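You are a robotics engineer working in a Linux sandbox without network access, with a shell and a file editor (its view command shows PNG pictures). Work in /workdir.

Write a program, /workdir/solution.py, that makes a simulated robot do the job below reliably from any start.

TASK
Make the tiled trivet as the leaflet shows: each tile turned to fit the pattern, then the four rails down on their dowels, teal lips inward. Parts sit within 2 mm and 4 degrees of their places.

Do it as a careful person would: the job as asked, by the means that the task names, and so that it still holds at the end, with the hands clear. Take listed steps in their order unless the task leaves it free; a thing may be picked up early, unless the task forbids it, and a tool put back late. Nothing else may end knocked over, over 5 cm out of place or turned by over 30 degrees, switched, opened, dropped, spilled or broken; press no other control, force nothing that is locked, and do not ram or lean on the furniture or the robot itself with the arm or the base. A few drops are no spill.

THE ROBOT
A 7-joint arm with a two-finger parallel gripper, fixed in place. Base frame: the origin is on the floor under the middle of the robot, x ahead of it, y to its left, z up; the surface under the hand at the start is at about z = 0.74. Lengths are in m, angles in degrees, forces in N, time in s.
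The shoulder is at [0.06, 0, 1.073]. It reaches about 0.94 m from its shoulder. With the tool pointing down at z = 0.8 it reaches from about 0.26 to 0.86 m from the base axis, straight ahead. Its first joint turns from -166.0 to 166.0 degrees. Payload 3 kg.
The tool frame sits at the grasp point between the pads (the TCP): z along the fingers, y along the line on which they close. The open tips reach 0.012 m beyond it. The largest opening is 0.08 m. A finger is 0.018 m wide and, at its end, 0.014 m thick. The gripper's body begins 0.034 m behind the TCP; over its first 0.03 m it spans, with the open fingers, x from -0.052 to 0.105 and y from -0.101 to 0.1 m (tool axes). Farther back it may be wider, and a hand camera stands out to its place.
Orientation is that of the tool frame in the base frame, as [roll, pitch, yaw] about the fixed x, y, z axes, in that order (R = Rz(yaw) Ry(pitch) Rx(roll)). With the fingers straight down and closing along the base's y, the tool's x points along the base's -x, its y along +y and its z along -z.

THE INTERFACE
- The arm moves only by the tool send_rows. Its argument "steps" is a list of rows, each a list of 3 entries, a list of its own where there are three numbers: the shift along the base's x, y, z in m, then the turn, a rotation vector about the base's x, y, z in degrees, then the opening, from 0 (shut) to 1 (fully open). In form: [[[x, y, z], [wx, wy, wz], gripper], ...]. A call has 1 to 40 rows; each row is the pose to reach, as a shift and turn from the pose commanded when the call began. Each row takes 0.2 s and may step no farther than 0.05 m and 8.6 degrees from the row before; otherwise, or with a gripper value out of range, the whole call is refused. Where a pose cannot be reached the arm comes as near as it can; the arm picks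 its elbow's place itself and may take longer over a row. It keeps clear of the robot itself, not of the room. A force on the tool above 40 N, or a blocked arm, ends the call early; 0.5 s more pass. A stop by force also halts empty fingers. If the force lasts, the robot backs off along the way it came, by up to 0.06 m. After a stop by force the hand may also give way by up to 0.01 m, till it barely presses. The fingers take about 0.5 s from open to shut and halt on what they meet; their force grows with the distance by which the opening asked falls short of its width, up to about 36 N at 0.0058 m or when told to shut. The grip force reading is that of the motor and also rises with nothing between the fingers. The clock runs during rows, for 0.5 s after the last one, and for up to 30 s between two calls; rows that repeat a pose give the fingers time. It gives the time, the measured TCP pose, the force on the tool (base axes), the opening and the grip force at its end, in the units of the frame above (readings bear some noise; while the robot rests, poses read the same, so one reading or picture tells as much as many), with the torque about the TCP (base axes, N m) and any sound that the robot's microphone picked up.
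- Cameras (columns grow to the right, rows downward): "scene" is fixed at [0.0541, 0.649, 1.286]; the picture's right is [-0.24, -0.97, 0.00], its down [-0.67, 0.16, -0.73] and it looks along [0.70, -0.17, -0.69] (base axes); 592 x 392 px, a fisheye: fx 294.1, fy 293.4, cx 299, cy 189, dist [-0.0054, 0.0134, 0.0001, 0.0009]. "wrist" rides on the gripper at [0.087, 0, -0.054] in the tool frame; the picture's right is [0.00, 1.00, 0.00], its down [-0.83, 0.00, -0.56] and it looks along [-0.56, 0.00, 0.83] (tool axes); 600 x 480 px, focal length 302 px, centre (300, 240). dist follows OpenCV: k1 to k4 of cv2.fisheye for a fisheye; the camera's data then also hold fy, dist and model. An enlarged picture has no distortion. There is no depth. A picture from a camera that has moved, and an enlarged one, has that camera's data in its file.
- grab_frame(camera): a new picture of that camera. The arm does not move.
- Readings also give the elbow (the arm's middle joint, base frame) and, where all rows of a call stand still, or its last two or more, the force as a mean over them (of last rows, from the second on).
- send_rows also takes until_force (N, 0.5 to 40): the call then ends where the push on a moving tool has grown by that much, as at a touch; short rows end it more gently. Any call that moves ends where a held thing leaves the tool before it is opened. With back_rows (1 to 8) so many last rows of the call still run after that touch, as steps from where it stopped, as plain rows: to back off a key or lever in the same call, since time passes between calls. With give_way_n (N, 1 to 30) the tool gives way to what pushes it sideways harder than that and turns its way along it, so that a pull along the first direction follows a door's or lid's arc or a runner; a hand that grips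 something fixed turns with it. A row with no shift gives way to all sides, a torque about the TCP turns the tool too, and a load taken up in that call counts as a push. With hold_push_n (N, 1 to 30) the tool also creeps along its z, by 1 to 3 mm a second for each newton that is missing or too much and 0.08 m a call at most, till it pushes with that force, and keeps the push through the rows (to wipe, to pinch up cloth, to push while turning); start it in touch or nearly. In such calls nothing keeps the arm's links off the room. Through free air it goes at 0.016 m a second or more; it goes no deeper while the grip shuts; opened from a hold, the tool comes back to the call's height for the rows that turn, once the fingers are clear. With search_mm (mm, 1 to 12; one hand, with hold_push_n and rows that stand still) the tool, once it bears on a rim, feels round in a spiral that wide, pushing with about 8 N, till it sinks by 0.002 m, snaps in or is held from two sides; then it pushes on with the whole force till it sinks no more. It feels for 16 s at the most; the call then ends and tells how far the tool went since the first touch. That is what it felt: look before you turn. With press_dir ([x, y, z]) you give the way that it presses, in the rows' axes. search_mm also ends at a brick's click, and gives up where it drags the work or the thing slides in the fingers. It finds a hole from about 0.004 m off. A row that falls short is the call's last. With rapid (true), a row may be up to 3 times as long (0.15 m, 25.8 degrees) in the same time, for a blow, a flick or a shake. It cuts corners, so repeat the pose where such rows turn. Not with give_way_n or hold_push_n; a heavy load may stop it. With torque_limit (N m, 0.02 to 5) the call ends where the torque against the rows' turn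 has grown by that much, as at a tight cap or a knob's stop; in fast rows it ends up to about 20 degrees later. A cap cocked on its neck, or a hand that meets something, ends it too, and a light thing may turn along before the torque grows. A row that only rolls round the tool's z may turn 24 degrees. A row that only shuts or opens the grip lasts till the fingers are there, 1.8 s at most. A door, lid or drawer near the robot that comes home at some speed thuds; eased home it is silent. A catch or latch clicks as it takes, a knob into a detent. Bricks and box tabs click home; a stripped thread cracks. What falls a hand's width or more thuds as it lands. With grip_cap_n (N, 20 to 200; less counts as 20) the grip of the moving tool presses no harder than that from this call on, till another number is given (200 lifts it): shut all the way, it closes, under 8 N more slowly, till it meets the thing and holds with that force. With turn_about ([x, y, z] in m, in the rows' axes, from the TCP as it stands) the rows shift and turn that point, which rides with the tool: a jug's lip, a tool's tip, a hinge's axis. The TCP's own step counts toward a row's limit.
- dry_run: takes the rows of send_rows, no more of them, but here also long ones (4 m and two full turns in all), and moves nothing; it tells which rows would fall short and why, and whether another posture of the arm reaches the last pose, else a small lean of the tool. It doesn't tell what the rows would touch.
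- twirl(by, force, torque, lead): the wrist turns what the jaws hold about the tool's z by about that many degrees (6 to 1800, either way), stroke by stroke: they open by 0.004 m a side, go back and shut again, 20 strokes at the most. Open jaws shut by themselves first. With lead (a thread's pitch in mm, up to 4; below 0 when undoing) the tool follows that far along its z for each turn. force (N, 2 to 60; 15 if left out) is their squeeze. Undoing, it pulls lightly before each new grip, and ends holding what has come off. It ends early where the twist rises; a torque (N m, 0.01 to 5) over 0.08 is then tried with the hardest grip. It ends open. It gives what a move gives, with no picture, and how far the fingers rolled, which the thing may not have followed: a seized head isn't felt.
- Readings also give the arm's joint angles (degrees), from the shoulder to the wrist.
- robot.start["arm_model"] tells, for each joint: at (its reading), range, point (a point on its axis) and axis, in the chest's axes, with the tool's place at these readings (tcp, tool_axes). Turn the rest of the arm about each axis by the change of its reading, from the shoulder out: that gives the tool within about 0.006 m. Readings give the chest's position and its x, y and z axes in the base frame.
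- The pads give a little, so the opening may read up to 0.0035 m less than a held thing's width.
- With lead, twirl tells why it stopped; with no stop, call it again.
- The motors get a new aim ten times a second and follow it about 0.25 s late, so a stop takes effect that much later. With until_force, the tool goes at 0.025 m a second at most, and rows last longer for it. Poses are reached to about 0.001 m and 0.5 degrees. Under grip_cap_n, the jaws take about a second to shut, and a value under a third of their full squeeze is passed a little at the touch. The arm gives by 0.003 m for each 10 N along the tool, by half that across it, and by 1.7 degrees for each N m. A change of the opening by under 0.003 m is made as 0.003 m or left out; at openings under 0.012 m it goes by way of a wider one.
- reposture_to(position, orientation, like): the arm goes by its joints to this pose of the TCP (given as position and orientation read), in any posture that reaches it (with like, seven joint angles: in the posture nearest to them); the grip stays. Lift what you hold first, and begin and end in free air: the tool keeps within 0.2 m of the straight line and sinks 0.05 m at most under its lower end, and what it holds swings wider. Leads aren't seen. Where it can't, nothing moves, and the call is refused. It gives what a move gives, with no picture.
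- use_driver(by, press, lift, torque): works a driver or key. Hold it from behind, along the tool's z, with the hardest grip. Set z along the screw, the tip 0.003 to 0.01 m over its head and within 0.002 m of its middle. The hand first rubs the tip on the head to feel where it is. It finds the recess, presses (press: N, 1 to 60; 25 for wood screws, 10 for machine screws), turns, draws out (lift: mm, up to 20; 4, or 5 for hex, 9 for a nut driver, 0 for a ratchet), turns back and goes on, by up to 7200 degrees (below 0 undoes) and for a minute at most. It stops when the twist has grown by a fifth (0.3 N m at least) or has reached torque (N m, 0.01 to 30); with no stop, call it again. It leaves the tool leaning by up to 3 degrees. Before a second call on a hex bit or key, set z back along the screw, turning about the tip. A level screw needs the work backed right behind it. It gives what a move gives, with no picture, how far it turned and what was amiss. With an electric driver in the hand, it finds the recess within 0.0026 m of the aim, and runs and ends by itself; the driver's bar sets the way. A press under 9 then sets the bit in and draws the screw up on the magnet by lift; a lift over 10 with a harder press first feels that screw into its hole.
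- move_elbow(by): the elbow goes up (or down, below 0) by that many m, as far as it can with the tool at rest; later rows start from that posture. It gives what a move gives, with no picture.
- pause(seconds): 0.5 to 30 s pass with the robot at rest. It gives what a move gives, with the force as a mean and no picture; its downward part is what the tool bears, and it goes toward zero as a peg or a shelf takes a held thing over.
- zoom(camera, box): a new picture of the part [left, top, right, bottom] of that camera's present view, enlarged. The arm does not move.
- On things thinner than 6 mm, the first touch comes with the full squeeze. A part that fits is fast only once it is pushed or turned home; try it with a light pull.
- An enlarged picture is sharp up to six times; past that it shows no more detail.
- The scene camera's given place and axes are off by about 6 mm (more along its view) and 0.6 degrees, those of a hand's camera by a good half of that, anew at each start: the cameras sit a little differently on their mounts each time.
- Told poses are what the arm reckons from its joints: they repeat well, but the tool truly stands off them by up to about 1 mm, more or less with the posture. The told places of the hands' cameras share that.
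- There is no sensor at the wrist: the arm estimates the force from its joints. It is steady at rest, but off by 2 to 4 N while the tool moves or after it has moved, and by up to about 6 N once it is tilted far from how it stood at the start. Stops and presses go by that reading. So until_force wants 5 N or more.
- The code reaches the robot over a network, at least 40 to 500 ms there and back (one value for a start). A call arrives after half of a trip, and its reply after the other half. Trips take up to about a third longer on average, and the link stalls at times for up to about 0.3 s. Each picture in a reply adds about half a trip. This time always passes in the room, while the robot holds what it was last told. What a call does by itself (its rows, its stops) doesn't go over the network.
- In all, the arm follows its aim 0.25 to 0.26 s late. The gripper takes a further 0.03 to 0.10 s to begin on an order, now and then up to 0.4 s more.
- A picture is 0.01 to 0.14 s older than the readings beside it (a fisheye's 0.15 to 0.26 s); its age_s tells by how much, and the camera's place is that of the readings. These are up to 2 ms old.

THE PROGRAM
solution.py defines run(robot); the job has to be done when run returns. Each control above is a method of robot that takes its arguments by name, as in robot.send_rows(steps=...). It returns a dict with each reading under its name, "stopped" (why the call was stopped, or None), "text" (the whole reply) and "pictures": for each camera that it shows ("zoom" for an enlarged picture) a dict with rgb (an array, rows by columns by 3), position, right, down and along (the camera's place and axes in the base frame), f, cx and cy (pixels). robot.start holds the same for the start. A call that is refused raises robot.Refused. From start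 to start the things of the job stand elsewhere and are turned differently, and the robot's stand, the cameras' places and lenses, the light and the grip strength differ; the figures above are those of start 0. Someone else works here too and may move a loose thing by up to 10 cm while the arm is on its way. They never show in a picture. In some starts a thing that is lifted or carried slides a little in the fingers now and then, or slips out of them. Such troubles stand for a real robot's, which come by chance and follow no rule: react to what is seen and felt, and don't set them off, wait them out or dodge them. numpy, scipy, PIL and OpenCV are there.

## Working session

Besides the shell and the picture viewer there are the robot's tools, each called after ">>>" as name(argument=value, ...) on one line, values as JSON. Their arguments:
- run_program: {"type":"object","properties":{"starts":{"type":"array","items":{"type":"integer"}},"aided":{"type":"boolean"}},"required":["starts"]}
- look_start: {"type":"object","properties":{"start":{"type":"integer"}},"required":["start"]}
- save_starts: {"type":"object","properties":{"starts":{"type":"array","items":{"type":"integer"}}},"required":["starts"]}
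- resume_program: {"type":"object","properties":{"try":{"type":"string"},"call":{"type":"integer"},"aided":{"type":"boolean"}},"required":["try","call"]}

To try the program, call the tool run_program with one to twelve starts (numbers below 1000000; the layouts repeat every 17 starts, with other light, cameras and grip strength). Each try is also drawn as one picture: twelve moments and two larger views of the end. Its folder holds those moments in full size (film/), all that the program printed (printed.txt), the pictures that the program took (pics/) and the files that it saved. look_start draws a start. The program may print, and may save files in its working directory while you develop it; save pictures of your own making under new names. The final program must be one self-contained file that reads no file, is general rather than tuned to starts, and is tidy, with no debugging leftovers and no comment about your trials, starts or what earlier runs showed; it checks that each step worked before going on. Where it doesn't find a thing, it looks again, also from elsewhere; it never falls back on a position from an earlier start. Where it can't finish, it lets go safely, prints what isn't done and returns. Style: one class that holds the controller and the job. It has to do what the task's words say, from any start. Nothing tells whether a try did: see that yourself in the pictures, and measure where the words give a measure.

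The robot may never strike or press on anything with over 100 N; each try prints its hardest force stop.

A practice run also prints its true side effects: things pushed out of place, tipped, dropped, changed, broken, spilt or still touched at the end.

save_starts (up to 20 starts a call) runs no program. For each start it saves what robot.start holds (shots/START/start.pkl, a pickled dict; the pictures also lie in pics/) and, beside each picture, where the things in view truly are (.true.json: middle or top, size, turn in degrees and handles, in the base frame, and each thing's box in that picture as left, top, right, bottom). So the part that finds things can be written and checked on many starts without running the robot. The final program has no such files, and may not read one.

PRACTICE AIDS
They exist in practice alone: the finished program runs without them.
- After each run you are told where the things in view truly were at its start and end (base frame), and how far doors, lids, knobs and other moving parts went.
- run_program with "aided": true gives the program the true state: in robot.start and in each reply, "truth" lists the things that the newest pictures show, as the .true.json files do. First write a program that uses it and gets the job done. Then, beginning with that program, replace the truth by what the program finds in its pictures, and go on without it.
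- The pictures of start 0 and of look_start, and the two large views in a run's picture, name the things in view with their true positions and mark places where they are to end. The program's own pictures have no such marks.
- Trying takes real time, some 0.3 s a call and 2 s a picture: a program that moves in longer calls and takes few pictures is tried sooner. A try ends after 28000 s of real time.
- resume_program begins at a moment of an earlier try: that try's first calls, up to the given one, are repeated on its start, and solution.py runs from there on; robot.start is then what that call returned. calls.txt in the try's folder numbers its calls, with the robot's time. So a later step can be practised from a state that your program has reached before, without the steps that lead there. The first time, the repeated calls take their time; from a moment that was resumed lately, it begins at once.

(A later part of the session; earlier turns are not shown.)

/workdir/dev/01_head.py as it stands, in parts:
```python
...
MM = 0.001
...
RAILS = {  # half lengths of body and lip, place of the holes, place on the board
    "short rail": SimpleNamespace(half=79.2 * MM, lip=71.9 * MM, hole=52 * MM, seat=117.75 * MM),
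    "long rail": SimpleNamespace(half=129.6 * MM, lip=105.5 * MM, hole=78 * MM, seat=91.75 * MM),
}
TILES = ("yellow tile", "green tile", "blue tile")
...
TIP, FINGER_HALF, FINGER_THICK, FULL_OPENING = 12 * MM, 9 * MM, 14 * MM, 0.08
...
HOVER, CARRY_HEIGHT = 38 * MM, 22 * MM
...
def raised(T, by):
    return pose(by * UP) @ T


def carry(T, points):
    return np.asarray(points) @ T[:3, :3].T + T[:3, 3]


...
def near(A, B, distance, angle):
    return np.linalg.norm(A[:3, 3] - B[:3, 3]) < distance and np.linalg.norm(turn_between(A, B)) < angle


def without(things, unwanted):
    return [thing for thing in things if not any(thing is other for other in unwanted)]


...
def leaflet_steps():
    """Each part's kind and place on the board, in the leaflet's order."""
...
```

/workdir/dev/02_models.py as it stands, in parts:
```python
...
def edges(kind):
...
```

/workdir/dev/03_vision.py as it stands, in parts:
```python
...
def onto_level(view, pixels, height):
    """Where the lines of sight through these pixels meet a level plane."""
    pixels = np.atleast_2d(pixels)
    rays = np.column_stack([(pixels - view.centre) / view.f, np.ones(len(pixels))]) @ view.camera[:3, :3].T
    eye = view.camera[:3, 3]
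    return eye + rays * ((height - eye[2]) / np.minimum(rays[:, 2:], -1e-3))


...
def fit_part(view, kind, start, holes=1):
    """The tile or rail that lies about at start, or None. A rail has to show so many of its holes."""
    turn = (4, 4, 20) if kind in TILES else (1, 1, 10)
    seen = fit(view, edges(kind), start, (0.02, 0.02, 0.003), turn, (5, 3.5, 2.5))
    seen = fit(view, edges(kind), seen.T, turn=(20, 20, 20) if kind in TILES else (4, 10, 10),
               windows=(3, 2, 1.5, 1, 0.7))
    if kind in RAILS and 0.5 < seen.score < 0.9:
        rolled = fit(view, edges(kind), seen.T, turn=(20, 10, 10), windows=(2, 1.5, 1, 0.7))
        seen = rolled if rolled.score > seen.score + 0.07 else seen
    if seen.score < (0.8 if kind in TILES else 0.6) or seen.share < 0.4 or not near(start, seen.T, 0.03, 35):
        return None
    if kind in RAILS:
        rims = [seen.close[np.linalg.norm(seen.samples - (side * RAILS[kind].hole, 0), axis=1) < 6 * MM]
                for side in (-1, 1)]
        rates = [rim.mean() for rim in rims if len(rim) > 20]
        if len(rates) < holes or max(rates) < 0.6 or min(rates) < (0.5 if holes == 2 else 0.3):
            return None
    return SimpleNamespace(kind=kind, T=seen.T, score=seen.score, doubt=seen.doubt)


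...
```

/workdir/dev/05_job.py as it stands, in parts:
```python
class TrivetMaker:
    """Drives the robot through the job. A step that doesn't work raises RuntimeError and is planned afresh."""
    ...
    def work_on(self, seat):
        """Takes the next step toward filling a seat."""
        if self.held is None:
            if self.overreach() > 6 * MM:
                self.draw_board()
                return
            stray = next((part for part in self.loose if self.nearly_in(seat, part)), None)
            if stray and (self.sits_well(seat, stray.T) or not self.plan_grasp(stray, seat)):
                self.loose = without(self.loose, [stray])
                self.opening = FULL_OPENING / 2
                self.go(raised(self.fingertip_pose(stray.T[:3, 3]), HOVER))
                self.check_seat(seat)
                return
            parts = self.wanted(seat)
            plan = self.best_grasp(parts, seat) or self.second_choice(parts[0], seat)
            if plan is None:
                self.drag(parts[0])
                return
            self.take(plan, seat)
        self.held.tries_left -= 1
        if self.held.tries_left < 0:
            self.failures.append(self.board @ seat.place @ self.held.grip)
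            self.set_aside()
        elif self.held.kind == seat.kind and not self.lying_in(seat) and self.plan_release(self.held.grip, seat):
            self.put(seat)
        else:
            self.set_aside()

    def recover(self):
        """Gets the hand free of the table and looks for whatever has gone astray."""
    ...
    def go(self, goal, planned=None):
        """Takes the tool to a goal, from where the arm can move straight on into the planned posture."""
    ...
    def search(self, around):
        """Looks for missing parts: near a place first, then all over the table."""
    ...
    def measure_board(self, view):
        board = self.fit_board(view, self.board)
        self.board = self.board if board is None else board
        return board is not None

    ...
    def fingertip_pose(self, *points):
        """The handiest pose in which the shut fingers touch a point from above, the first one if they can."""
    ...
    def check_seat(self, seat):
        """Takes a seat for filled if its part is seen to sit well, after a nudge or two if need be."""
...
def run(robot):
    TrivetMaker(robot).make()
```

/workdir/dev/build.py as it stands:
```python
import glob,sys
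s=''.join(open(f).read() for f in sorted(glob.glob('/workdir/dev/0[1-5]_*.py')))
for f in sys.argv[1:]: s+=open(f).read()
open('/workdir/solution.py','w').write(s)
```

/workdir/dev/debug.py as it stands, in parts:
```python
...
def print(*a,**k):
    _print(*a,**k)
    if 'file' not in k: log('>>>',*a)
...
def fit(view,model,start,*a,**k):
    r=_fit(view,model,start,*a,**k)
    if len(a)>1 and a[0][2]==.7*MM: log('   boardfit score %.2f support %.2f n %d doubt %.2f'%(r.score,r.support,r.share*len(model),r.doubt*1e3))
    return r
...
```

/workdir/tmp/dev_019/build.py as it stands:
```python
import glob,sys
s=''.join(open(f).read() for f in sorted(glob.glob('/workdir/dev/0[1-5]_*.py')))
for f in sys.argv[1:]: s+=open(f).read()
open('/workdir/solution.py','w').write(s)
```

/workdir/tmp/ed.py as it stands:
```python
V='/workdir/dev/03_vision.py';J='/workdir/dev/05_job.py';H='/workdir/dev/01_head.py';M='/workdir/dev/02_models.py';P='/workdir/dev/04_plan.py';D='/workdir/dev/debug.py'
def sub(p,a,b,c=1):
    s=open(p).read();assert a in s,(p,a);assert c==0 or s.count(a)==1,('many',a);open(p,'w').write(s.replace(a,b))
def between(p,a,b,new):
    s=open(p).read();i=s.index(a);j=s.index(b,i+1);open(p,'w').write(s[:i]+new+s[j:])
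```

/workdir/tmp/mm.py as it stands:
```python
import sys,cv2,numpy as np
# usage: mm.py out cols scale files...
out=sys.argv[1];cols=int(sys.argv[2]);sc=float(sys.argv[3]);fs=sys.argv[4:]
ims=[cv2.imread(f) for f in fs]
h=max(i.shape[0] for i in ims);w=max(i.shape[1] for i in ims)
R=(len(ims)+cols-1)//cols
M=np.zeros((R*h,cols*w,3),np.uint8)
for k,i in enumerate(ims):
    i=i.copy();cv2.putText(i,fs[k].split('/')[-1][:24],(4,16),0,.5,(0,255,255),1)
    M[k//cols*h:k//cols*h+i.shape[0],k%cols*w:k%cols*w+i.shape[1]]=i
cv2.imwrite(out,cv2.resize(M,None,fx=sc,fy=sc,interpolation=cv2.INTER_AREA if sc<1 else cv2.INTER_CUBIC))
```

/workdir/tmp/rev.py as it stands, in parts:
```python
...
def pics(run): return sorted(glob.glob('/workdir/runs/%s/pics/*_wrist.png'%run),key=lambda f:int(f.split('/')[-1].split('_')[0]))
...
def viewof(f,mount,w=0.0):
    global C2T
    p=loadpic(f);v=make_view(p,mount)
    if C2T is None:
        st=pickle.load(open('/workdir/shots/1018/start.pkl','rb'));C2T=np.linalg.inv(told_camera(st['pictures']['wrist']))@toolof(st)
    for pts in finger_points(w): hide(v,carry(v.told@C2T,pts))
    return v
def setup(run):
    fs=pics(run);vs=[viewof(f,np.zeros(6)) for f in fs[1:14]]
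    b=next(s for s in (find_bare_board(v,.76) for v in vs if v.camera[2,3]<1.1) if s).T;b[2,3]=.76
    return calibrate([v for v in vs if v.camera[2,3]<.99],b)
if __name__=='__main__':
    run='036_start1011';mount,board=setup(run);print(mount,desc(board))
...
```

```bash
cd /workdir && sed -n 470,921p dev/05_job.py
```

```text
            twins = [other for other in without(self.loose, shown) if same_part(part, other)]
            known = next((twin for twin in twins if twin.kind == part.kind), part)
            if part.doubt < 2 * known.doubt or not near(part.T, known.T, 2 * MM + 2 * part.doubt, 4 + part.doubt / MM):
                vars(known).update(vars(part))
            self.loose = without(self.loose, twins) + [known]
            shown.append(known)
        return shown

    def board_models(self, view, board):
        """The edges of the board that the seated parts leave in sight; then these with the seated parts' edges."""
        filled = [seat for seat in self.seats if seat.taken is not None]
        cover = behind(view, [carry(board @ seat.taken, part_points(seat.kind) * 1.03) for seat in filled])
        bare = edges("board")[in_sight(cover, carry(board, edges("board")[:, :3]))]
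        yield bare
        if filled:
            yield np.vstack([bare] + [moved_edges(edges(seat.kind)[::4], seat.taken) for seat in filled])

    def fit_board(self, view, start):
        """The board's pose if it lies about at start, else None."""
        for windows in ((2.5, 1.5, 1, 0.7), (8, 5, 3, 2, 1, 0.7)):
            for model in self.board_models(view, start):
                seen = fit(view, model, start, (0.02, 0.02, 0.7 * MM), (0.01, 0.01, 5), windows)
                if seen.score > 0.62 and seen.support > 0.4 and seen.share * len(model) > 50 and seen.doubt < 0.7 * MM:
                    return levelled(seen.T)
        return None

    def measure_board(self, view):
        board = self.fit_board(view, self.board)
        self.board = self.board if board is None else board
        return board is not None

    def find_board(self):
        """Looks for the board around its last place."""
        for distance in (0.28, 0.42):
            for view in map(self.past_load, self.views_of(self.board[:3, 3], distance, 3)):
                filled = [seat for seat in self.seats if seat.taken is not None]
                if filled:
                    tiles = find_tiles(view, self.board[2, 3] + TILE_THICK, self.board[:3, 3], 0.25)
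                    guesses = [tile.T @ np.linalg.inv(seat.taken) for tile in tiles for seat in filled
                               if tile.kind == seat.kind and abs(tile.T[2, 3] - self.board[2, 3] - TILE_THICK) < 5 * MM]
                    guesses = [pose((*T[:2, 3], self.board[2, 3]), yaw_of(T)) for T in guesses]
                    guesses = sorted(guesses, key=lambda T: abs(wrap(yaw_of(T) - yaw_of(self.board))))
                    board = next((T for T in (self.fit_board(view, T) for T in guesses) if T is not None), None)
                else:
                    seen = find_bare_board(view, self.board[2, 3])
                    board = None if seen is None else seen.T
                if board is not None:
                    self.board = board
                    self.loose = [part for part in self.loose
                                  if not any(same_part(part, other) for other in self.seated())]
                    return True
        return False

    # ------------------------------------------------------------ planning

    def strain(self, posture):
        """How hard a posture is on the arm: for being near the leaflet, the end of its reach or a joint's limit."""
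        if posture is None or posture.spare < 8 or abs(posture.swivel) > 65:
            return np.inf
        room = self.arm_room(posture)
        if room < 3 * MM:
            return np.inf
        return (8 * shortfall(room, 0.03) + 4 * shortfall(LONGEST_STRETCH - posture.stretch, 0.012)
                + 3 * shortfall(posture.spare, 20) + (posture.swivel / 35) ** 2)

    def best_posture(self, T):
        """The posture that holds the tool at T with least strain, or None."""
        best = posture_for(self.arm, T)
        if best is not None and self.strain(best) > 1:
            best = min((posture_for(self.arm, T, swing) for swing in range(-90, 91, 5)), key=self.strain)
        return best if np.isfinite(self.strain(best)) else None

    def plan_grasp(self, part, seat, limit=np.inf, releases=None):
        """The best grasp of a part, for a seat if it can go there straight away; None if none costs under limit."""
        if self.lying_over(part.kind, part.T, 0.0):
            return None
        releases = {} if releases is None else releases
        blocks, best = self.blocks(part.T, part), None
        opening = width_of(part.kind) + 2 * FINGER_ROOM
        fingers = np.vstack(finger_points(opening))
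        for way, (cost, grip) in enumerate(grips(part.kind)):
            if cost >= limit:
                break
            T = part.T @ grip
            cost += abs(self.spin_to(T)) / 200
            ends = T, self.board @ seat.place @ grip
            cost += 5 * sum(near(failure, end, 0.012, 15) for failure, end in product(self.failures, ends))
            if cost >= limit or posture_for(self.arm, T) is None:
                continue
            finger_room, body_room = clearance(carry(T, fingers), blocks), clearance(carry(T, body_points()), blocks)
            if finger_room < 0.8 * MM or body_room < 3 * MM:
                continue
            cost += 3 * shortfall(finger_room, 2.5 * MM) + 3 * shortfall(body_room, 0.015)
            cost += 6 * (clearance(carry(T, fingers), self.mats) < 0.5 * MM)
            posture = self.best_posture(T) if cost < limit else None
            cost += self.strain(posture)
            if cost < limit and part.kind == seat.kind:
                if way not in releases:
                    releases[way] = self.plan_release(grip, seat, part)
                cost += releases[way].cost if releases[way] else 10
            if cost < limit:
                limit = cost
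                best = SimpleNamespace(cost=cost, part=part, grip=grip, T=T, opening=opening, posture=posture)
        return best

    def plan_release(self, grip, seat, part=None):
        """Where to let go of a part over its seat, the hand leaning a little if the seat is far; None if nowhere."""
        target = self.board @ seat.place
        blocks, best = self.blocks(target, part), None
        fingers = np.vstack(finger_points(width_of(seat.kind) + 2 * FINGER_ROOM))
        foot = pose(part_box(seat.kind)[0][2] * UP, 90 * round(yaw_of(grip) / 90))
        for lean in (0, 2, -2, 4, -4, 6, -6):
            if best and best.cost <= abs(lean) / 2 + 1:
                break
            T = target @ foot @ turned((lean, 0, 0)) @ np.linalg.inv(foot) @ grip
            close = [body for body in blocks if clearance(carry(T, fingers), [body]) < 2 * MM]
            drop = next((drop for drop in np.arange(LEAST_DROP, GREATEST_DROP + 0.1 * MM, 0.5 * MM)
                         if clearance(carry(raised(T, drop), fingers), close) > 0.7 * MM), None)
            if drop is None or clearance(carry(raised(T, drop), body_points()), blocks) < 4 * MM:
                continue
            posture = self.best_posture(raised(T, drop))
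            cost = self.strain(posture) + abs(lean) / 2 + (drop / (4 * MM)) ** 2
            if cost < (best.cost if best else np.inf):
                best = SimpleNamespace(cost=cost, T=raised(T, drop), drop=drop, posture=posture)
        return best

    def best_grasp(self, parts, seat):
        best, releases = None, {}
        for part in sorted(parts, key=lambda part: gap(part.T, self.board)):
            best = self.plan_grasp(part, seat, best.cost if best else np.inf, releases) or best
            if best and self.lies_on_board(best.part):
                break
        return best

    def lies_on_board(self, part):
        return (np.abs(carry(np.linalg.inv(self.board), part.T[:3, 3])[:2]) < BOARD_HALF + 0.015).all()

    def wanted(self, seat):
        """The parts that lie in a seat's way, else those that are meant for it."""
        parts = self.lying_in(seat) or [part for part in self.loose if part.kind == seat.kind]
        if not parts:
            raise RuntimeError("none is to be seen")
        return parts

    def second_choice(self, part, seat):
        """Looks closer at a part that offers no grasp; gives one of a wanted part or of what hems it in, or None."""
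        place = part.T[:3, 3]
        shown = [other for view in self.views_of(place, 0.2, 2) for other in self.take_stock(view, place, 0.15)]
        if not any(other is part for other in shown):
            self.loose = without(self.loose, [part])
            raise RuntimeError(f"a {part.kind} is no longer where it was")
        parts = self.wanted(seat)
        bodies = [block(other.T, *part_box(other.kind)) for other in parts]
        neighbours = [other for other in without(self.loose, parts) if clearance(solid(other), bodies) < 0.03]
        return self.best_grasp(parts, seat) or self.best_grasp(neighbours, seat)

    # ------------------------------------------------------------ handling

    def find_again(self, part):
        """Measures a loose part from close by; False, and it is forgotten, if it isn't there."""
        for view in islice(self.glances(), 3):
            if any(other is part for other in self.take_stock(view, part.T[:3, 3], 0.1, part.T[2, 3])):
                return True
        self.loose = without(self.loose, [part])
        return False

    def take(self, plan, seat):
        """Looks at a part once more from just above it, and picks it up."""
        part = plan.part
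        for attempt in range(4):
            self.opening = plan.opening
            self.go(raised(plan.T, HOVER), plan.posture)
            if attempt:
                self.take_stock(self.look(), part.T[:3, 3], 0.1, part.T[2, 3])
            elif not self.find_again(part):
                raise RuntimeError(f"a {part.kind} is no longer where it was")
            plan = self.plan_grasp(part, seat)
            if plan is None:
                raise RuntimeError(f"a {part.kind} lies too awkwardly to be gripped")
            if near(self.tool, raised(plan.T, HOVER), 0.03, 12):
                break
        else:
            raise RuntimeError(f"a {part.kind} doesn't lie still")
        above = pose(part.T[:3, 2] * 0.012) @ plan.T
        self.require(self.follow(glide(self.tool, raised(above, 0.008), 0.02) + [above]))
        self.settle(above, 1.2 * MM)
        self.failures += [plan.T, plan.T @ turned((0, 0, 180))]
        if self.feel_down(plan.T) > 1.5 * MM:
            raise RuntimeError(f"a finger met something beside a {part.kind}")
        self.settle(plan.T, 0.8 * MM)
        self.set_fingers(0.0)
        if abs(self.reading["grip_width"] + MM - width_of(part.kind)) > 2.5 * MM:
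            self.set_fingers(plan.opening + 2 * FINGER_ROOM)
            raise RuntimeError(f"the fingers didn't close squarely on a {part.kind}")
        del self.failures[-2:]
        self.held = SimpleNamespace(kind=part.kind, grip=np.linalg.inv(part.T) @ self.tool, tries_left=3)
        self.loose = without(self.loose, [part])
        if self.lies_on_mat(part):
            self.vacated.append(part)

    def measure_grip(self, view):
        """Finds how the held part sits in the fingers; False if the view doesn't show it."""
        pads, fits = pose((0, 0, TIP - 3 * MM)), []
        for slide, pivot in product((0, 6 * MM, -6 * MM), (0, 5, -5, 11, -11)):
            slip = pads @ pose((slide, 0, 0)) @ turned((0, pivot, 0)) @ np.linalg.inv(pads)
            if not any(part.score > 0.85 for part in fits):
                fits += filter(None, [fit_part(view, self.held.kind, self.tool @ slip @ np.linalg.inv(self.held.grip))])
        if fits:
            self.held.grip = np.linalg.inv(max(fits, key=lambda part: part.score).T) @ self.tool
        return bool(fits)

    def past_load(self, view):
        if self.held is None:
            return view
        return behind(view, [carry(self.tool @ np.linalg.inv(self.held.grip), part_points(self.held.kind) * 1.04)])

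    def line_up(self, seat):
        """Brings the held part just over its seat by sight; gives the release plan, or None if there is none."""
        clear = RAIL_THICK + 2 * MM if seat.kind in RAILS else DOWEL_HEIGHT + MM
        plan = self.plan_release(self.held.grip, seat)
        self.go(self.lifted(plan.T), plan.posture)
        for attempt in range(5):
            gripped = placed = False
            for view in self.glances():
                gripped = self.measure_grip(view) or gripped
                view = self.past_load(view)
                placed = self.measure_board(view) or placed
                if gripped and placed:
                    break
            if not gripped or not (placed or self.find_board()):
                raise RuntimeError("the part in the fingers or the board can't be made out")
            if attempt == 0:
                self.take_stock(view, carry(self.board, seat.place[:3, 3]), 0.1, self.board[2, 3] + TILE_THICK)
            former, plan = plan, self.plan_release(self.held.grip, seat)
            if plan is None or self.lying_in(seat):
                return None
            over = raised(plan.T, clear - plan.drop)
            if near(self.tool, over, 1.5 * MM, 1.0):
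                return plan
            if not near(self.tool, over, 0.02, 5):
                self.go(self.lifted(over), plan.posture)
            self.settle(over, 0.6 * MM)
            if attempt and near(former.T, plan.T, 1.5 * MM, 1.0):
                return plan
        raise RuntimeError("the part doesn't come into line")

    def put(self, seat):
        """Lowers the held part into its seat and lets go."""
        plan = self.line_up(seat)
        if plan is None:
            return
        if seat.kind in RAILS:
            # A long rail passes the ends of the short ones a little outward, until the dowels guide it.
            way = pose(-seat.berth * (self.board @ seat.place)[:3, 1]) @ plan.T
            self.settle(raised(way, RAIL_THICK + 2 * MM - plan.drop))
            self.feel_down(raised(way, max(DOWEL_HEIGHT - 2 * MM - plan.drop, 0)))
            force, highest = DOWEL_FORCE, DOWEL_HEIGHT - 4 * MM
        else:
            self.settle(raised(plan.T, max(RIB_HEIGHT + 2 * MM - plan.drop, 0)))
            force, highest = TOUCH_FORCE, GREATEST_DROP + MM
        left = self.feel_down(plan.T, force) if self.tool[2, 3] > plan.T[2, 3] + 0.5 * MM else 0.0
        self.check_load()
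        if left + plan.drop > highest:
            if seat.kind == "long rail":
                on_short_rail = left + plan.drop > DOWEL_HEIGHT + MM
                seat.berth = np.clip(seat.berth + (0.5 if on_short_rail else -0.3) * MM, 0, 1.5 * MM)
            raise RuntimeError("the part met something on the way down")
        self.release()
        self.withdraw(raised(plan.T, HOVER))
        if seat.kind in RAILS:
            self.press(seat)
        self.check_seat(seat)

    def fingertip_pose(self, *points):
        """The handiest pose in which the shut fingers touch a point from above, the first one if they can."""
        yaws = yaw_of(self.tool), *(self.azimuth(points[0]) + np.arange(0, 360, 30))
        limit, best = np.inf, None
        for point, tilt, yaw in product(points, (0, 10, -10, 20, 30, 35, 40), yaws):
            T = hand(np.zeros(3), yaw, tilt)
            T = moved_to(T, point - carry(T, (-np.sign(tilt) * FINGER_HALF, 0, TIP)))
            cost = abs(tilt) / 10 + abs(self.spin_to(T)) / 90 + np.linalg.norm(point - points[0]) / (7 * MM)
            if cost < limit and clearance(carry(T, body_points()), self.blocks(T)) > 8 * MM:
                cost += self.strain(self.best_posture(T))
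                limit, best = (cost, T) if cost < limit else (limit, best)
        if best is None:
            raise RuntimeError("a part is out of the fingertips' reach")
        return best

    def touch(self, T, force):
        """Comes down with shut fingers on what should lie at the fingertips of pose T."""
        self.opening = 0.0
        self.go(raised(T, 0.02), self.best_posture(T))
        self.feel_down(raised(T, -7 * MM), force)

    def slide_to(self, goal, step, force=TOUCH_FORCE):
        self.follow(glide(self.tool, goal, step), hold_push_n=force, press_dir=(-UP).tolist())

    def back_off(self):
        self.withdraw(raised(self.tool, HOVER))
        self.set_fingers(FULL_OPENING / 2)

    def press(self, seat):
        """Pushes a rail home."""
        self.touch(self.fingertip_pose(carry(self.board, seat.place[:3, 3])), PRESS_FORCE)
        self.back_off()

    def nudge(self, part, seat):
        """Slides a tile that rests on a rib or a neighbour into its pocket, under the fingertips."""
        target = self.board @ seat.place
        end = self.fingertip_pose(target[:3, 3])
        self.touch(part.T @ np.linalg.inv(target) @ end, TOUCH_FORCE)
        beyond = pose(unit((target - part.T)[:3, 3] * [1, 1, 0]) * MM)
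        self.slide_to(beyond @ end, MM)
        self.back_off()

    def drag(self, part):
        """Draws a part that can't be gripped out into the open or within reach, under the fingertips."""
        def merit(shift):
            rooms = [min(clearance(solid(part) + share * shift, walls), 0.04) for share in (0.25, 0.5, 1)]
            radius = self.radius(part.T[:3, 3] + shift)
            return sum(rooms) - 0.3 * max(radius, 0.45) - 3 * max(radius, 0.82)

        foot = solid(part)[:, 2].min() + 3 * MM
        mats = self.mats if slope_of(part.T) < 5 else []  # a part that leans on a mat slides up onto it
        walls = [body for body in self.blocks(part.T, part) + mats if carry(body.T, body.high)[2] > foot]
        shift = max((np.append(polar(0.04, angle), 0) for angle in range(0, 360, 20)), key=merit)
        inward = unit(carry(np.linalg.inv(part.T), self.arm.shoulder) * [1, 1, 0])
        points = carry(part.T, np.outer((0, 0.15, 0.3), inward * width_of(part.kind)))
        self.touch(self.fingertip_pose(*points), TOUCH_FORCE)
        self.slide_to(pose(shift) @ self.tool, 2 * MM)
        self.back_off()
        self.loose = without(self.loose, [part])
        self.search(self.tool[:3, 3])

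    def draw_board(self):
        """Draws the board within reach, with the fingertips in a pocket on its near side or on the tile in it."""
        too_far = self.overreach()
        inward = unit((self.arm.shoulder - self.board[:3, 3]) * [1, 1, 0])
        handle = pose(inward * PITCH) @ self.board
        pockets = [seat for seat in self.seats if seat.kind in TILES]
        pocket = min(pockets, key=lambda seat: gap(self.board @ seat.place, handle) + len(self.lying_in(seat)))
        point = carry(self.board, pocket.place[:3, 3] - TILE_THICK * UP * (pocket.taken is None))
        self.touch(self.fingertip_pose(point), TOUCH_FORCE)
        self.slide_to(pose(inward * (too_far + ARM_GIVE)) @ self.tool, 2 * MM, PRESS_FORCE)
        self.back_off()
        if not self.find_board() or self.overreach() > too_far - 3 * MM:
            raise RuntimeError("the board doesn't come nearer")

    def sits_well(self, seat, T):
        off = np.linalg.inv(self.board @ seat.place) @ T
        return max(np.linalg.norm(off[:2, 3]), abs(off[2, 3])) < 1.8 * MM and max(slope_of(off), abs(yaw_of(off))) < 2.2

    def nearly_in(self, seat, part):
        return part.kind == seat.kind and near(part.T, self.board @ seat.place, 0.012, 20)

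    def look_at_seat(self, seat):
        """The part that lies in or on a seat and the view that shows it."""
        for view in self.glances():
            if self.measure_board(behind(view, [carry(self.board @ seat.place, part_points(seat.kind) * 1.1)])):
                part = fit_part(view, seat.kind, self.board @ seat.place)
                if part is not None:
                    return part, view
        self.find_board()
        raise RuntimeError("it is not to be seen in its place")

    def check_seat(self, seat):
        """Takes a seat for filled if its part is seen to sit well, after a nudge or two if need be."""
        part, view = self.look_at_seat(seat)
        for _ in range(3):
            if self.sits_well(seat, part.T) or seat.kind in RAILS or not self.nearly_in(seat, part):
                break
            self.nudge(part, seat)
            part, view = self.look_at_seat(seat)
        if not self.sits_well(seat, part.T):
            self.loose.append(part)
            raise RuntimeError("it didn't settle into its place")
        flat = fit(view, edges(seat.kind), self.board @ seat.place, (3 * MM, 3 * MM, 0.1 * MM), (0.01, 0.01, 3),
                   (2.5, 1, 0.7))
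        seat.taken = np.linalg.inv(self.board) @ flat.T
        print(f"{seat.kind}: in place")

    def review(self):
        """Looks over the seated parts once more; False if any has left its seat."""
        doubtful = [seat for seat in self.seats if seat.taken is not None]
        self.opening = 0.0
        for view in self.views_of(self.board[:3, 3], 0.24, 4, (30, 15)):
            if self.measure_board(view) or self.find_board():
                parts = [fit_part(view, seat.kind, self.board @ seat.taken) for seat in doubtful]
                doubtful = [seat for seat, part in zip(doubtful, parts)
                            if part is None or not near(part.T, self.board @ seat.place, 4 * MM, 5)]
            if not doubtful:
                return True
        for seat in doubtful:
            seat.taken = None
        self.search(self.board[:3, 3])
        return False

    def is_bare_table(self, points):
        """Whether the wide views show nothing but the table's wood at these points."""
        def tints(view, places):
            columns, rows = project(view, places[in_sight(view, places)]).astype(int).T
            return view.rgb[rows, columns] / (view.rgb[rows, columns].sum(1, keepdims=True) + 1)

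        ring = carry(self.board, [(*polar(0.19, angle), -BOARD_THICK) for angle in range(0, 360, 5)])
        wood = np.median(np.vstack([tints(view, ring) for view in self.wide_views]), axis=0)
        seen = [tints(view, points) for view in self.wide_views]
        return any(len(found) == len(points) and np.abs(found - wood).max() < 0.04 for found in seen)

    def free_spot(self):
        """The tool pose that lays the held part flat where it is easy to grip."""
        kind, grip = self.held.kind, self.held.grip
        low, high = part_box(kind)
        spots = [pose((*(self.arm.shoulder[:2] + polar(radius, azimuth)), self.table - low[2]), yaw_of(self.board))
                 for radius in np.arange(0.33, 0.75, 0.035) for azimuth in range(-90, 120, 4)]
        options = [(spot @ pose(yaw=turn), False) for spot in spots for turn in range(0, 360, 90)]
        options += [(pose((*part.T[:2, 3], self.table + MAT_THICK - low[2]), yaw_of(part.T) + turn), True)
                    for part in self.vacated if np.array_equal(part_box(part.kind)[0], low)
                    for turn in range(0, 360, 90 if kind in TILES else 180)]
        options.sort(key=lambda option: gap(option[0], self.tool) / 0.15 + abs(self.spin_to(option[0] @ grip)) / 60)
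        apron = lattice((*low[:2] - 0.025, low[2]), (*high[:2] + 0.025, low[2]), 0.02)
        for T, on_mat in options:
            if self.radius(T[:3, 3]) > 0.75 or not self.comfortable(T @ grip):
                continue
            blocks = self.blocks(T)
            if (clearance(carry(raised(T, 3 * MM), apron), blocks + ([] if on_mat else self.mats)) > MM
                    and clearance(carry(T, apron), self.leaflet_blocks()) > 0.05
                    and clearance(carry(T @ grip, body_points()), blocks) > 4 * MM
                    and (on_mat or self.is_bare_table(carry(T, apron)))):
                return T @ grip
        raise RuntimeError(f"there is no room to lay a {kind} down")

    def set_aside(self):
        """Lays the held part down in the open, to be gripped anew."""
        for _ in range(3):
            T = self.free_spot()
            if near(self.tool, self.lifted(T), 0.01, 10):
                break
            self.go(self.lifted(T))
            view = self.look()
            self.measure_grip(view)
            self.take_stock(self.past_load(view), T[:3, 3], 0.1)
        self.require(self.follow(glide(self.tool, raised(T, 0.014), 0.02)))
        self.feel_down(raised(T, 0.5 * MM))
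        self.check_load()
        part = SimpleNamespace(kind=self.held.kind, T=self.tool @ np.linalg.inv(self.held.grip), doubt=2 * MM)
        self.release()
        self.loose.append(part)
        self.withdraw(raised(T, HOVER))


def run(robot):
    TrivetMaker(robot).make()
```

```bash
cd /workdir && cat dev/lib.py && ls runs | tail -20 && cat runs/036_start1011/printed.txt | head -50 && ls runs/036_start1011/pics | wc -l
```

```text
import glob,pickle,json,time,sys
exec(''.join(open(f).read() for f in sorted(glob.glob('/workdir/dev/0[1-5]_*.py'))))
np.set_printoptions(suppress=True,linewidth=200)
def loadpic(f):
    p=json.load(open(f[:-4]+'.json')); p['rgb']=cv2.imread(f)[:,:,::-1].copy(); return p
def desc(T): 
    e=Rotation.from_matrix(T[:3,:3]).as_euler('xyz',degrees=True)
    return '(%.1f %.1f %.1f) rp %.1f %.1f yaw %.2f'%(*(T[:3,3]*1e3),*e)
def draw(view,items,sc=1):
    im=view.rgb[:,:,::-1].clip(0,255).astype(np.uint8).copy();im[view.hidden>0]//=2
    im=cv2.resize(im,None,fx=sc,fy=sc,interpolation=cv2.INTER_CUBIC)
    for k,T in items:
        f=find_edges(view,edges(k) if isinstance(k,str) else k,T,.7*MM)
        for u,g in zip(project(view,carry(T,f.model[:,:3])),f.good): cv2.circle(im,tuple(np.round(((u+.5)*sc-.5)).astype(int)),0 if sc<2 else 1,(0,255,0) if g else (0,0,255),-1)
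    return im
def toolof(st):
    T=pose(st['position']);T[:3,:3]=Rotation.from_euler('xyz',st['orientation'],degrees=True).as_matrix();return T
def fing(v,p):
    st=p['state'];T=toolof(st)
    for f in finger_points(round(st['grip_width'],3)): hide(v,carry(T,f))
    return v
def states(run):
    S=pickle.load(open('/workdir/runs/%s/states.pkl'%run,'rb'))
    return {s['n']:s for s in S}
def maker(run,n):
    s=states(run)[n];m=TrivetMaker.__new__(TrivetMaker);vars(m).update(pickle.loads(s['state']));m.reading=s['reading'];m.wide_views=[];m.aim=m.tool
    p=loadpic(picof(run,n))
    class R:
        def grab_frame(s,camera): return dict(pictures=dict(wrist=p))
    m.robot=R();return m,m.look()
def picof(run,n):
    ns=list(states(run));fs=sorted(glob.glob('/workdir/runs/%s/pics/*_wrist.png'%run),key=lambda f:int(f.split('/')[-1].split('_')[0]))
    return fs[len(fs)-len(ns)+ns.index(n)]
def show(run,ns,cols=2,sc=1):
    import subprocess
    subprocess.run(['python','/workdir/tmp/mm.py','/workdir/tmp/o.png',str(cols),str(sc)]+[picof(run,n) for n in ns])
027_start78
027_start79
028_start1003
028_start1004
028_start1005
028_start1006
029_start1018
031_start1018
032_start1018
033_start32
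034_start32
034_start49
035_start1007
035_start1008
035_start1009
035_start1035
036_start1010
036_start1011
036_start1012
036_start1013
yellow tile: in place
yellow tile: in place
green tile: in place
green tile: in place
green tile: in place
green tile: in place
green tile: in place
green tile: in place
blue tile: in place
blue tile: in place
blue tile: in place
blue tile: in place
short rail: in place
short rail: in place
long rail: in place
long rail: in place
short rail: a short rail is no longer where it was
short rail: none is to be seen
short rail: none is to be seen
short rail: none is to be seen
short rail: none is to be seen
short rail: none is to be seen
short rail: none is to be seen
short rail: none is to be seen
short rail: none is to be seen
short rail: none is to be seen
short rail: none is to be seen
short rail: none is to be seen
short rail: none is to be seen
short rail: none is to be seen
short rail: none is to be seen
Stopped: a short rail could not be put in its place. Not in place: short rail
386
```

```bash
cd /workdir && cat > /tmp/e1.py <<'EOF'
import sys;sys.path.insert(0,'/workdir/tmp')
from ed import *
sub(V,'''    if kind in RAILS:
        rims =''','''    if kind in RAILS and holes:
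        rims =''')
sub(J,'''                self.loose = without(self.loose, [stray])
                self.opening = FULL_OPENING / 2
                self.go(raised(self.fingertip_pose(stray.T[:3, 3]), HOVER))
                self.check_seat(seat)
                return
''','''                self.loose = without(self.loose, [stray])
                self.revisit(seat)
                return
''')
sub(J,'''    def review(self):
        """Looks over the seated parts once more; False if any has left its seat."""
''','''    def revisit(self, seat):
        self.opening = FULL_OPENING / 2
        self.go(raised(self.fingertip_pose(carry(self.board, seat.place[:3, 3])), HOVER))
        self.check_seat(seat)

    def review(self):
        """Looks over the seated parts once more, from close by where in doubt; False if any has left its seat."""
''')
sub(J,'''fit_part(view, seat.kind, self.board @ seat.taken) for seat in doubtful]''','''fit_part(view, seat.kind, self.board @ seat.taken, holes=0) for seat in doubtful]''')
sub(J,'''        for seat in doubtful:
            seat.taken = None
        self.search(self.board[:3, 3])
        return False
''','''        for seat in doubtful:
            seat.taken = None
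            try:
                self.revisit(seat)
            except self.troubles as trouble:
                print(f"{seat.kind}: {trouble}")
                self.recover()
        return all(seat.taken is not None for seat in doubtful)
''')
EOF
python /tmp/e1.py && grep -n "HOVER =" dev/01_head.py && cat > tmp/rev2.py <<'EOF'
import sys;sys.path.insert(0,'/workdir/tmp')
from rev import *
def one(run):
    mount,board=setup(run);out=[]
    m=TrivetMaker.__new__(TrivetMaker);m.board=board;m.seats=[SimpleNamespace(kind=k,place=p,taken=(p if k in TILES else None)) for k,p in leaflet_steps()]
    for f in pics(run)[30:]:
        v=viewof(f,mount);d=np.linalg.norm(v.camera[:3,3]-m.board[:3,3]); aim=np.linalg.norm(onto_level(v,v.centre,m.board[2,3])[0]-m.board[:3,3])
        if not(.2<d<.28 and aim<.02): continue
        if not m.measure_board(v): continue
        row=[]
        for s in m.seats[12:]:
            T=m.board@s.place;p=fit_part(v,s.kind,T,holes=0);q=fit_part(v,s.kind,T)
            a=fit(v,edges(s.kind),T,(0.02,0.02,0.003),(1,1,10),(5,3.5,2.5));b=fit(v,edges(s.kind),a.T,turn=(4,10,10),windows=(3,2,1.5,1,.7))
            row.append('%.2f%s%s'%(b.score,'Y' if p and near(p.T,T,4*MM,5) else '-','h' if q else '-'))
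        out.append('%s %s %s'%(run,f.split('/')[-1],' '.join(row)))
    return out
if __name__=='__main__':
    from multiprocessing import Pool
    runs=[r for r in sorted(os.listdir('/workdir/runs')) if r[:3] in('028','035','036')]
    for o in Pool(4).map(one,runs): print('\n'.join(o))
EOF
sed -i '1a import os' tmp/rev2.py; nproc; OMP_NUM_THREADS=1 timeout 550 python tmp/rev2.py
```

```text
2sed: can't read tmp/rev2.py: No such file or directory
python3.13: can't open file '/workdir/tmp/rev2.py': [Errno 2] No such file or directory
```

```bash
cd /workdir && grep -n "HOVER" dev/01_head.py; grep -n "revisit\|holes" dev/0*.py; cat > tmp/rev2.py <<'EOF'
import sys,os;sys.path.insert(0,'/workdir/tmp')
from rev import *
def one(run):
    mount,board=setup(run);out=[]
    m=TrivetMaker.__new__(TrivetMaker);m.board=board;m.seats=[SimpleNamespace(kind=k,place=p,taken=(p if k in TILES else None)) for k,p in leaflet_steps()]
    for f in pics(run)[30:]:
        v=viewof(f,mount);d=np.linalg.norm(v.camera[:3,3]-m.board[:3,3]); aim=np.linalg.norm(onto_level(v,v.centre,m.board[2,3])[0]-m.board[:3,3])
        if not(.2<d<.28 and aim<.02): continue
        if not m.measure_board(v): continue
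        row=[]
        for s in m.seats[12:]:
            T=m.board@s.place;p=fit_part(v,s.kind,T,holes=0);q=fit_part(v,s.kind,T)
            a=fit(v,edges(s.kind),T,(0.02,0.02,0.003),(1,1,10),(5,3.5,2.5));b=fit(v,edges(s.kind),a.T,turn=(4,10,10),windows=(3,2,1.5,1,.7))
            row.append('%.2f%s%s'%(b.score,'Y' if p and near(p.T,T,4*MM,5) else '-','h' if q else '-'))
        out.append('%s %s %s'%(run,f.split('/')[-1],' '.join(row)))
    return out
if __name__=='__main__':
    from multiprocessing import Pool
    runs=[r for r in sorted(os.listdir('/workdir/runs')) if r[:3] in('028','035','036')]
    for o in Pool(2).map(one,runs): print('\n'.join(o))
EOF
OMP_NUM_THREADS=1 timeout 550 python tmp/rev2.py
```

```text
48:HOVER, CARRY_HEIGHT = 38 * MM, 22 * MM
dev/01_head.py:26:RAILS = {  # half lengths of body and lip, place of the holes, place on the board
dev/02_models.py:37:    holes = [(disc((side * RAILS[kind].hole / MM, 0), 4.3), BLACK) for side in (-1, 1)]
dev/02_models.py:38:    return [(oblong(-200, 200, -12, 12), WALNUT)] + holes
dev/03_vision.py:160:def fit_part(view, kind, start, holes=1):
dev/03_vision.py:161:    """The tile or rail that lies about at start, or None. A rail has to show so many of its holes."""
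dev/03_vision.py:171:    if kind in RAILS and holes:
dev/03_vision.py:175:        if len(rates) < holes or max(rates) < 0.6 or min(rates) < (0.5 if holes == 2 else 0.3):
dev/03_vision.py:257:                fits += filter(None, (fit_part(view, *guess, holes=2) for guess in guesses))
dev/05_job.py:70:                self.revisit(seat)
dev/05_job.py:849:    def revisit(self, seat):
dev/05_job.py:860:                parts = [fit_part(view, seat.kind, self.board @ seat.taken, holes=0) for seat in doubtful]
dev/05_job.py:868:                self.revisit(seat)
028_start1003 260_wrist.png 0.18-- 0.19-- 0.17-- 0.11--
028_start1003 347_wrist.png 0.90Yh 1.00Yh 0.96Yh 0.93Yh
028_start1003 349_wrist.png 0.99Yh 0.98Yh 0.89Yh 0.97Yh
028_start1004 269_wrist.png 0.18-- 0.14-- 0.13-- 0.12--
028_start1004 354_wrist.png 1.00Yh 0.91-- 0.98Yh 0.94Yh
028_start1004 356_wrist.png 1.00Yh 0.97Yh 0.98Yh 0.91Yh
028_start1005 254_wrist.png 0.17-- 0.00-- 0.32-- 0.19--
028_start1005 256_wrist.png 0.21-- 0.20-- 0.25-- 0.16--
028_start1005 352_wrist.png 0.90Yh 0.83-- 0.93Yh 0.92Yh
028_start1005 354_wrist.png 0.91Yh 0.95Yh 0.92Yh 0.90Yh
028_start1005 356_wrist.png 0.98-- 0.92Yh 0.92Yh 0.95Yh
028_start1006 252_wrist.png 0.18-- 0.14-- 0.14-- 0.13--
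028_start1006 356_wrist.png 0.89Yh 1.00-- 0.93Yh 0.91Yh
028_start1006 358_wrist.png 0.87Yh 0.91Yh 0.96Yh 0.90Yh
035_start1007 269_wrist.png 0.18-- 0.23-- 0.19-- 0.17--
035_start1007 271_wrist.png 0.22-- 0.19-- 0.36-- 0.25--
035_start1007 356_wrist.png 0.87Yh 0.80Y- 0.84Yh 0.90Yh
035_start1007 358_wrist.png 0.83Y- 0.88Yh 0.89Yh 0.86Y-
035_start1007 360_wrist.png 0.83Y- 0.82Yh 0.86Y- 0.84Yh
035_start1008 238_wrist.png 0.17-- 0.16-- 0.15-- 0.12--
035_start1008 324_wrist.png 0.98-- 0.98Yh 0.95Yh 0.94Yh
035_start1008 326_wrist.png 0.89Yh 0.96Yh 0.92Yh 0.92Yh
035_start1009 281_wrist.png 0.18-- 0.18-- 0.15-- 0.16--
035_start1009 368_wrist.png 0.85Yh 0.84-- 0.90Yh 0.88Yh
035_start1009 370_wrist.png 0.87Yh 0.88Yh 0.93Yh 0.91Yh

036_start1010 289_wrist.png 0.23-- 0.21-- 0.15-- 0.17--
036_start1010 291_wrist.png 0.20-- 0.17-- 0.18-- 0.14--
036_start1010 294_wrist.png 0.21-- 0.15-- 0.16-- 0.16--
036_start1010 297_wrist.png 0.19-- 0.00-- 0.23-- 0.13--
036_start1010 380_wrist.png 0.92Yh 0.88-- 0.92Yh 0.91Yh
036_start1010 382_wrist.png 0.92Yh 0.88Yh 0.91Yh 0.89Yh
036_start1011 245_wrist.png 0.14-- 0.00-- 0.22-- 0.08--
036_start1011 247_wrist.png 0.16-- 0.14-- 0.18-- 0.11--
036_start1011 332_wrist.png 0.86Y- 0.89-- 0.87Yh 0.81Yh
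036_start1011 334_wrist.png 0.82Y- 0.80Y- 0.86Yh 0.81Yh
036_start1011 336_wrist.png 0.94-- 0.82Y- 0.86Y- 0.83Yh
036_start1011 339_wrist.png 0.79Y- 0.79Yh 0.84Y- 0.86Yh
036_start1012 252_wrist.png 0.00-- 0.22-- 0.18-- 0.16--
036_start1012 255_wrist.png 0.22-- 0.19-- 0.15-- 0.26--
036_start1012 343_wrist.png 0.98Yh 0.92Yh 0.95Yh 0.99Yh
036_start1012 345_wrist.png 0.88Yh 0.95Yh 0.94Yh 0.90Yh
036_start1013 279_wrist.png 0.20-- 0.18-- 0.15-- 0.12--
036_start1013 281_wrist.png 0.31-- 0.18-- 0.16-- 0.14--
036_start1013 409_wrist.png 0.86-h 0.94Yh 0.94Yh 0.89Yh
036_start1013 411_wrist.png 0.99Yh 0.97Yh 0.97Yh 0.92Yh
```

```bash
cd /workdir && cat > tmp/rev3.py <<'EOF'
import sys,os;sys.path.insert(0,'/workdir/tmp')
from rev import *
def one(run):
    mount,board=setup(run);out=[]
    m=TrivetMaker.__new__(TrivetMaker);m.board=board;m.seats=[SimpleNamespace(kind=k,place=p,taken=None) for k,p in leaflet_steps()]
    for f in pics(run)[14:]:
        v=viewof(f,mount,0.04);d=np.linalg.norm(v.camera[:3,3]-m.board[:3,3])
        if d>.22 or np.linalg.norm(onto_level(v,v.centre,m.board[2,3])[0]-m.board[:3,3])>.16: continue
        row=[];hit=False
        for s in m.seats[12:]:
            T=m.board@s.place
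            a=fit(v,edges(s.kind),T,(0.02,0.02,0.003),(1,1,10),(5,3.5,2.5));b=fit(v,edges(s.kind),a.T,turn=(4,10,10),windows=(3,2,1.5,1,.7))
            if b.score>.45 and b.share>.4:
                rims=[b.close[np.linalg.norm(b.samples-(x*RAILS[s.kind].hole,0),axis=1)<6*MM] for x in (-1,1)]
                row.append('%.2f/%.2f dz%.0f [%s]'%(b.score,b.share,(b.T-T)[2,3]*1e3,' '.join('%.2f'%r.mean() for r in rims if len(r)>20)));hit=True
            else: row.append('-')
        if hit: out.append('%s %s %s'%(run[4:],f.split('/')[-1][:3],' | '.join(row)))
    return out
if __name__=='__main__':
    from multiprocessing import Pool
    for o in Pool(2).map(one,['036_start1011','035_start1007','035_start1009','028_start1005']): print('\n'.join(o))
EOF
OMP_NUM_THREADS=1 timeout 550 python tmp/rev3.py
```

```text
start1011 269 0.84/0.96 dz-0 [0.71 0.97] | - | - | -
start1011 291 - | 0.88/0.96 dz-1 [0.71 1.00] | - | -
start1011 298 0.74/0.60 dz1 [0.68 0.64] | - | - | -
start1011 300 0.65/0.62 dz1 [0.68 0.67] | - | - | -
start1011 310 0.82/0.62 dz2 [0.68] | - | 0.87/0.88 dz-0 [0.76 0.44] | -
start1011 317 - | 0.69/0.61 dz-0 [0.76 0.67] | - | -
start1011 320 - | 0.78/0.62 dz0 [0.71 0.64] | - | -
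start1011 330 - | 0.77/0.61 dz-0 [0.71] | - | 0.85/0.89 dz-0 [0.65 0.88]
start1011 346 0.92/0.86 dz-0 [1.00] | - | 0.90/0.73 dz-1 [0.71 0.68] | 0.96/0.51 dz-1 [1.00]
start1011 348 0.90/0.91 dz-0 [1.00 0.65] | 0.84/0.49 dz1 [0.65] | - | 0.90/0.54 dz-1 [1.00]
start1011 350 0.88/0.98 dz0 [0.85 0.59] | - | - | 0.97/0.46 dz-0 [1.00]
start1007 291 0.88/0.96 dz0 [0.74 1.00] | - | - | -
start1007 313 - | 0.89/0.96 dz-1 [0.71 0.91] | - | -
start1007 321 - | 0.69/0.67 dz0 [0.76 0.76] | - | -
start1007 323 - | 0.79/0.61 dz0 [0.68 0.74] | - | -
start1007 334 - | 0.86/0.46 dz2 [0.71] | 0.90/0.64 dz-0 [0.97 0.71] | -
start1007 341 - | 0.70/0.45 dz-1 [0.74] | - | -
start1007 354 - | - | - | 0.93/0.92 dz-0 [0.71 0.76]
start1009 303 0.89/0.96 dz0 [0.74 1.00] | - | - | -
start1009 326 - | 0.89/0.73 dz0 [0.71 1.00] | - | -
start1009 334 - | 0.81/0.61 dz1 [0.76] | - | -
start1009 336 - | 0.80/0.62 dz1 [0.74] | - | -
start1009 347 - | 0.93/0.61 dz1 [0.76] | 0.88/0.89 dz-0 [0.62 0.74] | -
start1009 354 - | 0.79/0.66 dz1 [0.76 0.76] | - | -
start1009 356 - | 0.80/0.66 dz1 [0.79 0.76] | - | -
start1009 366 - | 0.86/0.68 dz1 [0.76 0.71] | - | 0.86/0.89 dz0 [0.71 0.68]
start1005 276 0.88/0.96 dz0 [0.74 0.79] | - | - | -
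start1005 299 - | 0.85/0.69 dz-0 [0.78 1.00] | - | -
start1005 308 - | 0.78/0.64 dz0 [0.75 0.76] | - | -
start1005 310 - | 0.82/0.63 dz0 [0.68 0.79] | - | -
start1005 316 - | 0.82/0.65 dz0 [0.77 0.76] | - | -
start1005 318 - | 0.84/0.65 dz0 [0.79 0.85] | - | -
start1005 329 - | 0.90/0.64 dz1 [0.76] | 0.88/0.89 dz0 [0.65 0.76] | -
start1005 337 - | 0.79/0.66 dz1 [0.79 0.74] | - | -
start1005 339 - | 0.78/0.66 dz1 [0.79 0.74] | - | -
start1005 350 - | 0.86/0.69 dz1 [0.76 0.74] | - | 0.89/0.89 dz-0 [0.74 0.62]
```

```bash
cd /workdir && python - <<'EOF'
import sys;sys.path.insert(0,'/workdir/tmp')
from ed import *
sub(J,"part = fit_part(view, seat.kind, self.board @ seat.place)\n","part = fit_part(view, seat.kind, self.board @ seat.place, holes=0)\n")
sub(V,'''A rail has to show so many of its holes."""''','''A rail has to show so many empty holes."""''')
EOF
python dev/build.py && python -c "import ast;ast.parse(open('solution.py').read())" && awk 'length>120' solution.py | wc -l && diff tmp/final_v2.py solution.py; cp solution.py tmp/final_v3.py
```

```text
0
510c510
<     """The tile or rail that lies about at start, or None. A rail has to show so many of its holes."""
---
>     """The tile or rail that lies about at start, or None. A rail has to show so many empty holes."""
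520c520
<     if kind in RAILS:
---
>     if kind in RAILS and holes:
933,935c933
<                 self.opening = FULL_OPENING / 2
<                 self.go(raised(self.fingertip_pose(stray.T[:3, 3]), HOVER))
<                 self.check_seat(seat)
---
>                 self.revisit(seat)
1692c1690
<                 part = fit_part(view, seat.kind, self.board @ seat.place)
---
>                 part = fit_part(view, seat.kind, self.board @ seat.place, holes=0)
1713a1712,1716
>     def revisit(self, seat):
>         self.opening = FULL_OPENING / 2
>         self.go(raised(self.fingertip_pose(carry(self.board, seat.place[:3, 3])), HOVER))
>         self.check_seat(seat)
> 
1715c1718
<         """Looks over the seated parts once more; False if any has left its seat."""
---
>         """Looks over the seated parts once more, from close by where in doubt; False if any has left its seat."""
1720c1723
<                 parts = [fit_part(view, seat.kind, self.board @ seat.taken) for seat in doubtful]
---
>                 parts = [fit_part(view, seat.kind, self.board @ seat.taken, holes=0) for seat in doubtful]
1727,1728c1730,1735
<         self.search(self.board[:3, 3])
<         return False
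---
>             try:
>                 self.revisit(seat)
>             except self.troubles as trouble:
>                 print(f"{seat.kind}: {trouble}")
>                 self.recover()
>         return all(seat.taken is not None for seat in doubtful)
```

```bash
cd /workdir && python - <<'EOF'
s=open('tmp/final_v3.py').read()
a='''            if not doubtful:
                return True
        for seat in doubtful:
'''
assert a in s
s=s.replace(a,'''            if not doubtful:
                break
        print("really doubtful", len(doubtful))
        doubtful = [q for k, q in enumerate(self.seats) if q.taken is not None and k in (0, 9, 12, 13, 14, 15)]
        for seat in doubtful:
''')
open('solution.py','w').write(s)
EOF
```

```text
(no output)
```

>>> run_program(starts=[1011])

```text
start 1011: the program ran to its end; ended at 586 s after 309 calls; force stops 0; side effects: none; picture: runs/037_start1011/film.png
truly, at the start (base frame, m): blue tile middle [0.508, -0.377, 0.752], turned -102.0 degrees; green tile middle [0.649, -0.255, 0.754], turned 0.0 degrees; green tile middle [0.649, -0.177, 0.754], turned 177.0 degrees; blue tile middle [0.571, -0.177, 0.754], turned 179.0 degrees; green tile middle [0.85, -0.179, 0.745], turned -180.0 degrees; yellow tile middle [0.577, -0.357, 0.754], turned 170.0 degrees; yellow tile middle [0.649, -0.333, 0.754], turned 88.0 degrees; green tile middle [0.727, -0.255, 0.754], turned -2.0 degrees; blue tile middle [0.571, -0.255, 0.754], turned 93.0 degrees; green tile middle [0.493, -0.177, 0.754], turned 88.0 degrees; green tile middle [0.747, -0.153, 0.754], turned -7.0 degrees; blue tile middle [0.494, -0.285, 0.754], turned -77.0 degrees; long rail middle [0.638, 0.235, 0.756], turned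 3.0 degrees; long rail middle [0.65, 0.37, 0.756], turned -177.0 degrees; short rail middle [0.653, 0.31, 0.756], turned -177.0 degrees; short rail middle [0.723, 0.44, 0.756], turned -171.0 degrees
truly, at the end (base frame, m): blue tile middle [0.752, 0.108, 0.765], turned -180.0 degrees; green tile middle [0.7, 0.108, 0.765], turned 180.0 degrees; green tile middle [0.648, 0.004, 0.765], turned -90.0 degrees; blue tile middle [0.648, -0.048, 0.765], turned 0.0 degrees; green tile middle [0.752, 0.056, 0.765], turned 90.0 degrees; yellow tile middle [0.7, 0.056, 0.765], turned 180.0 degrees; yellow tile middle [0.7, 0.004, 0.765], turned 0.0 degrees; green tile middle [0.7, -0.048, 0.765], turned 0.0 degrees; blue tile middle [0.648, 0.108, 0.765], turned -90.0 degrees; green tile middle [0.752, 0.004, 0.765], turned 90.0 degrees; green tile middle [0.648, 0.056, 0.765], turned -90.0 degrees; blue tile middle [0.752, -0.048, 0.765], turned 90.0 degrees; long rail middle [0.612, 0.03, 0.767], turned -90.0 degrees; long rail middle [0.788, 0.03, 0.767], turned 90.0 degrees; short rail middle [0.7, 0.144, 0.767], turned -180.0 degrees; short rail middle [0.7, -0.084, 0.767], turned 0.0 degrees
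yellow tile: in place
yellow tile: in place
green tile: in place
green tile: in place
green tile: in place
green tile: in place
green tile: in place
green tile: in place
blue tile: in place
blue tile: in place
blue tile: in place
blue tile: in place
really doubtful 0
yellow tile: in place
blue tile: in place
short rail: in place
short rail: in place
long rail: in place
long rail: in place
really doubtful 0
yellow tile: in place
blue tile: in place
short rail: in place
short rail: in place
long rail: in place
long rail: in place
The trivet is made.
```

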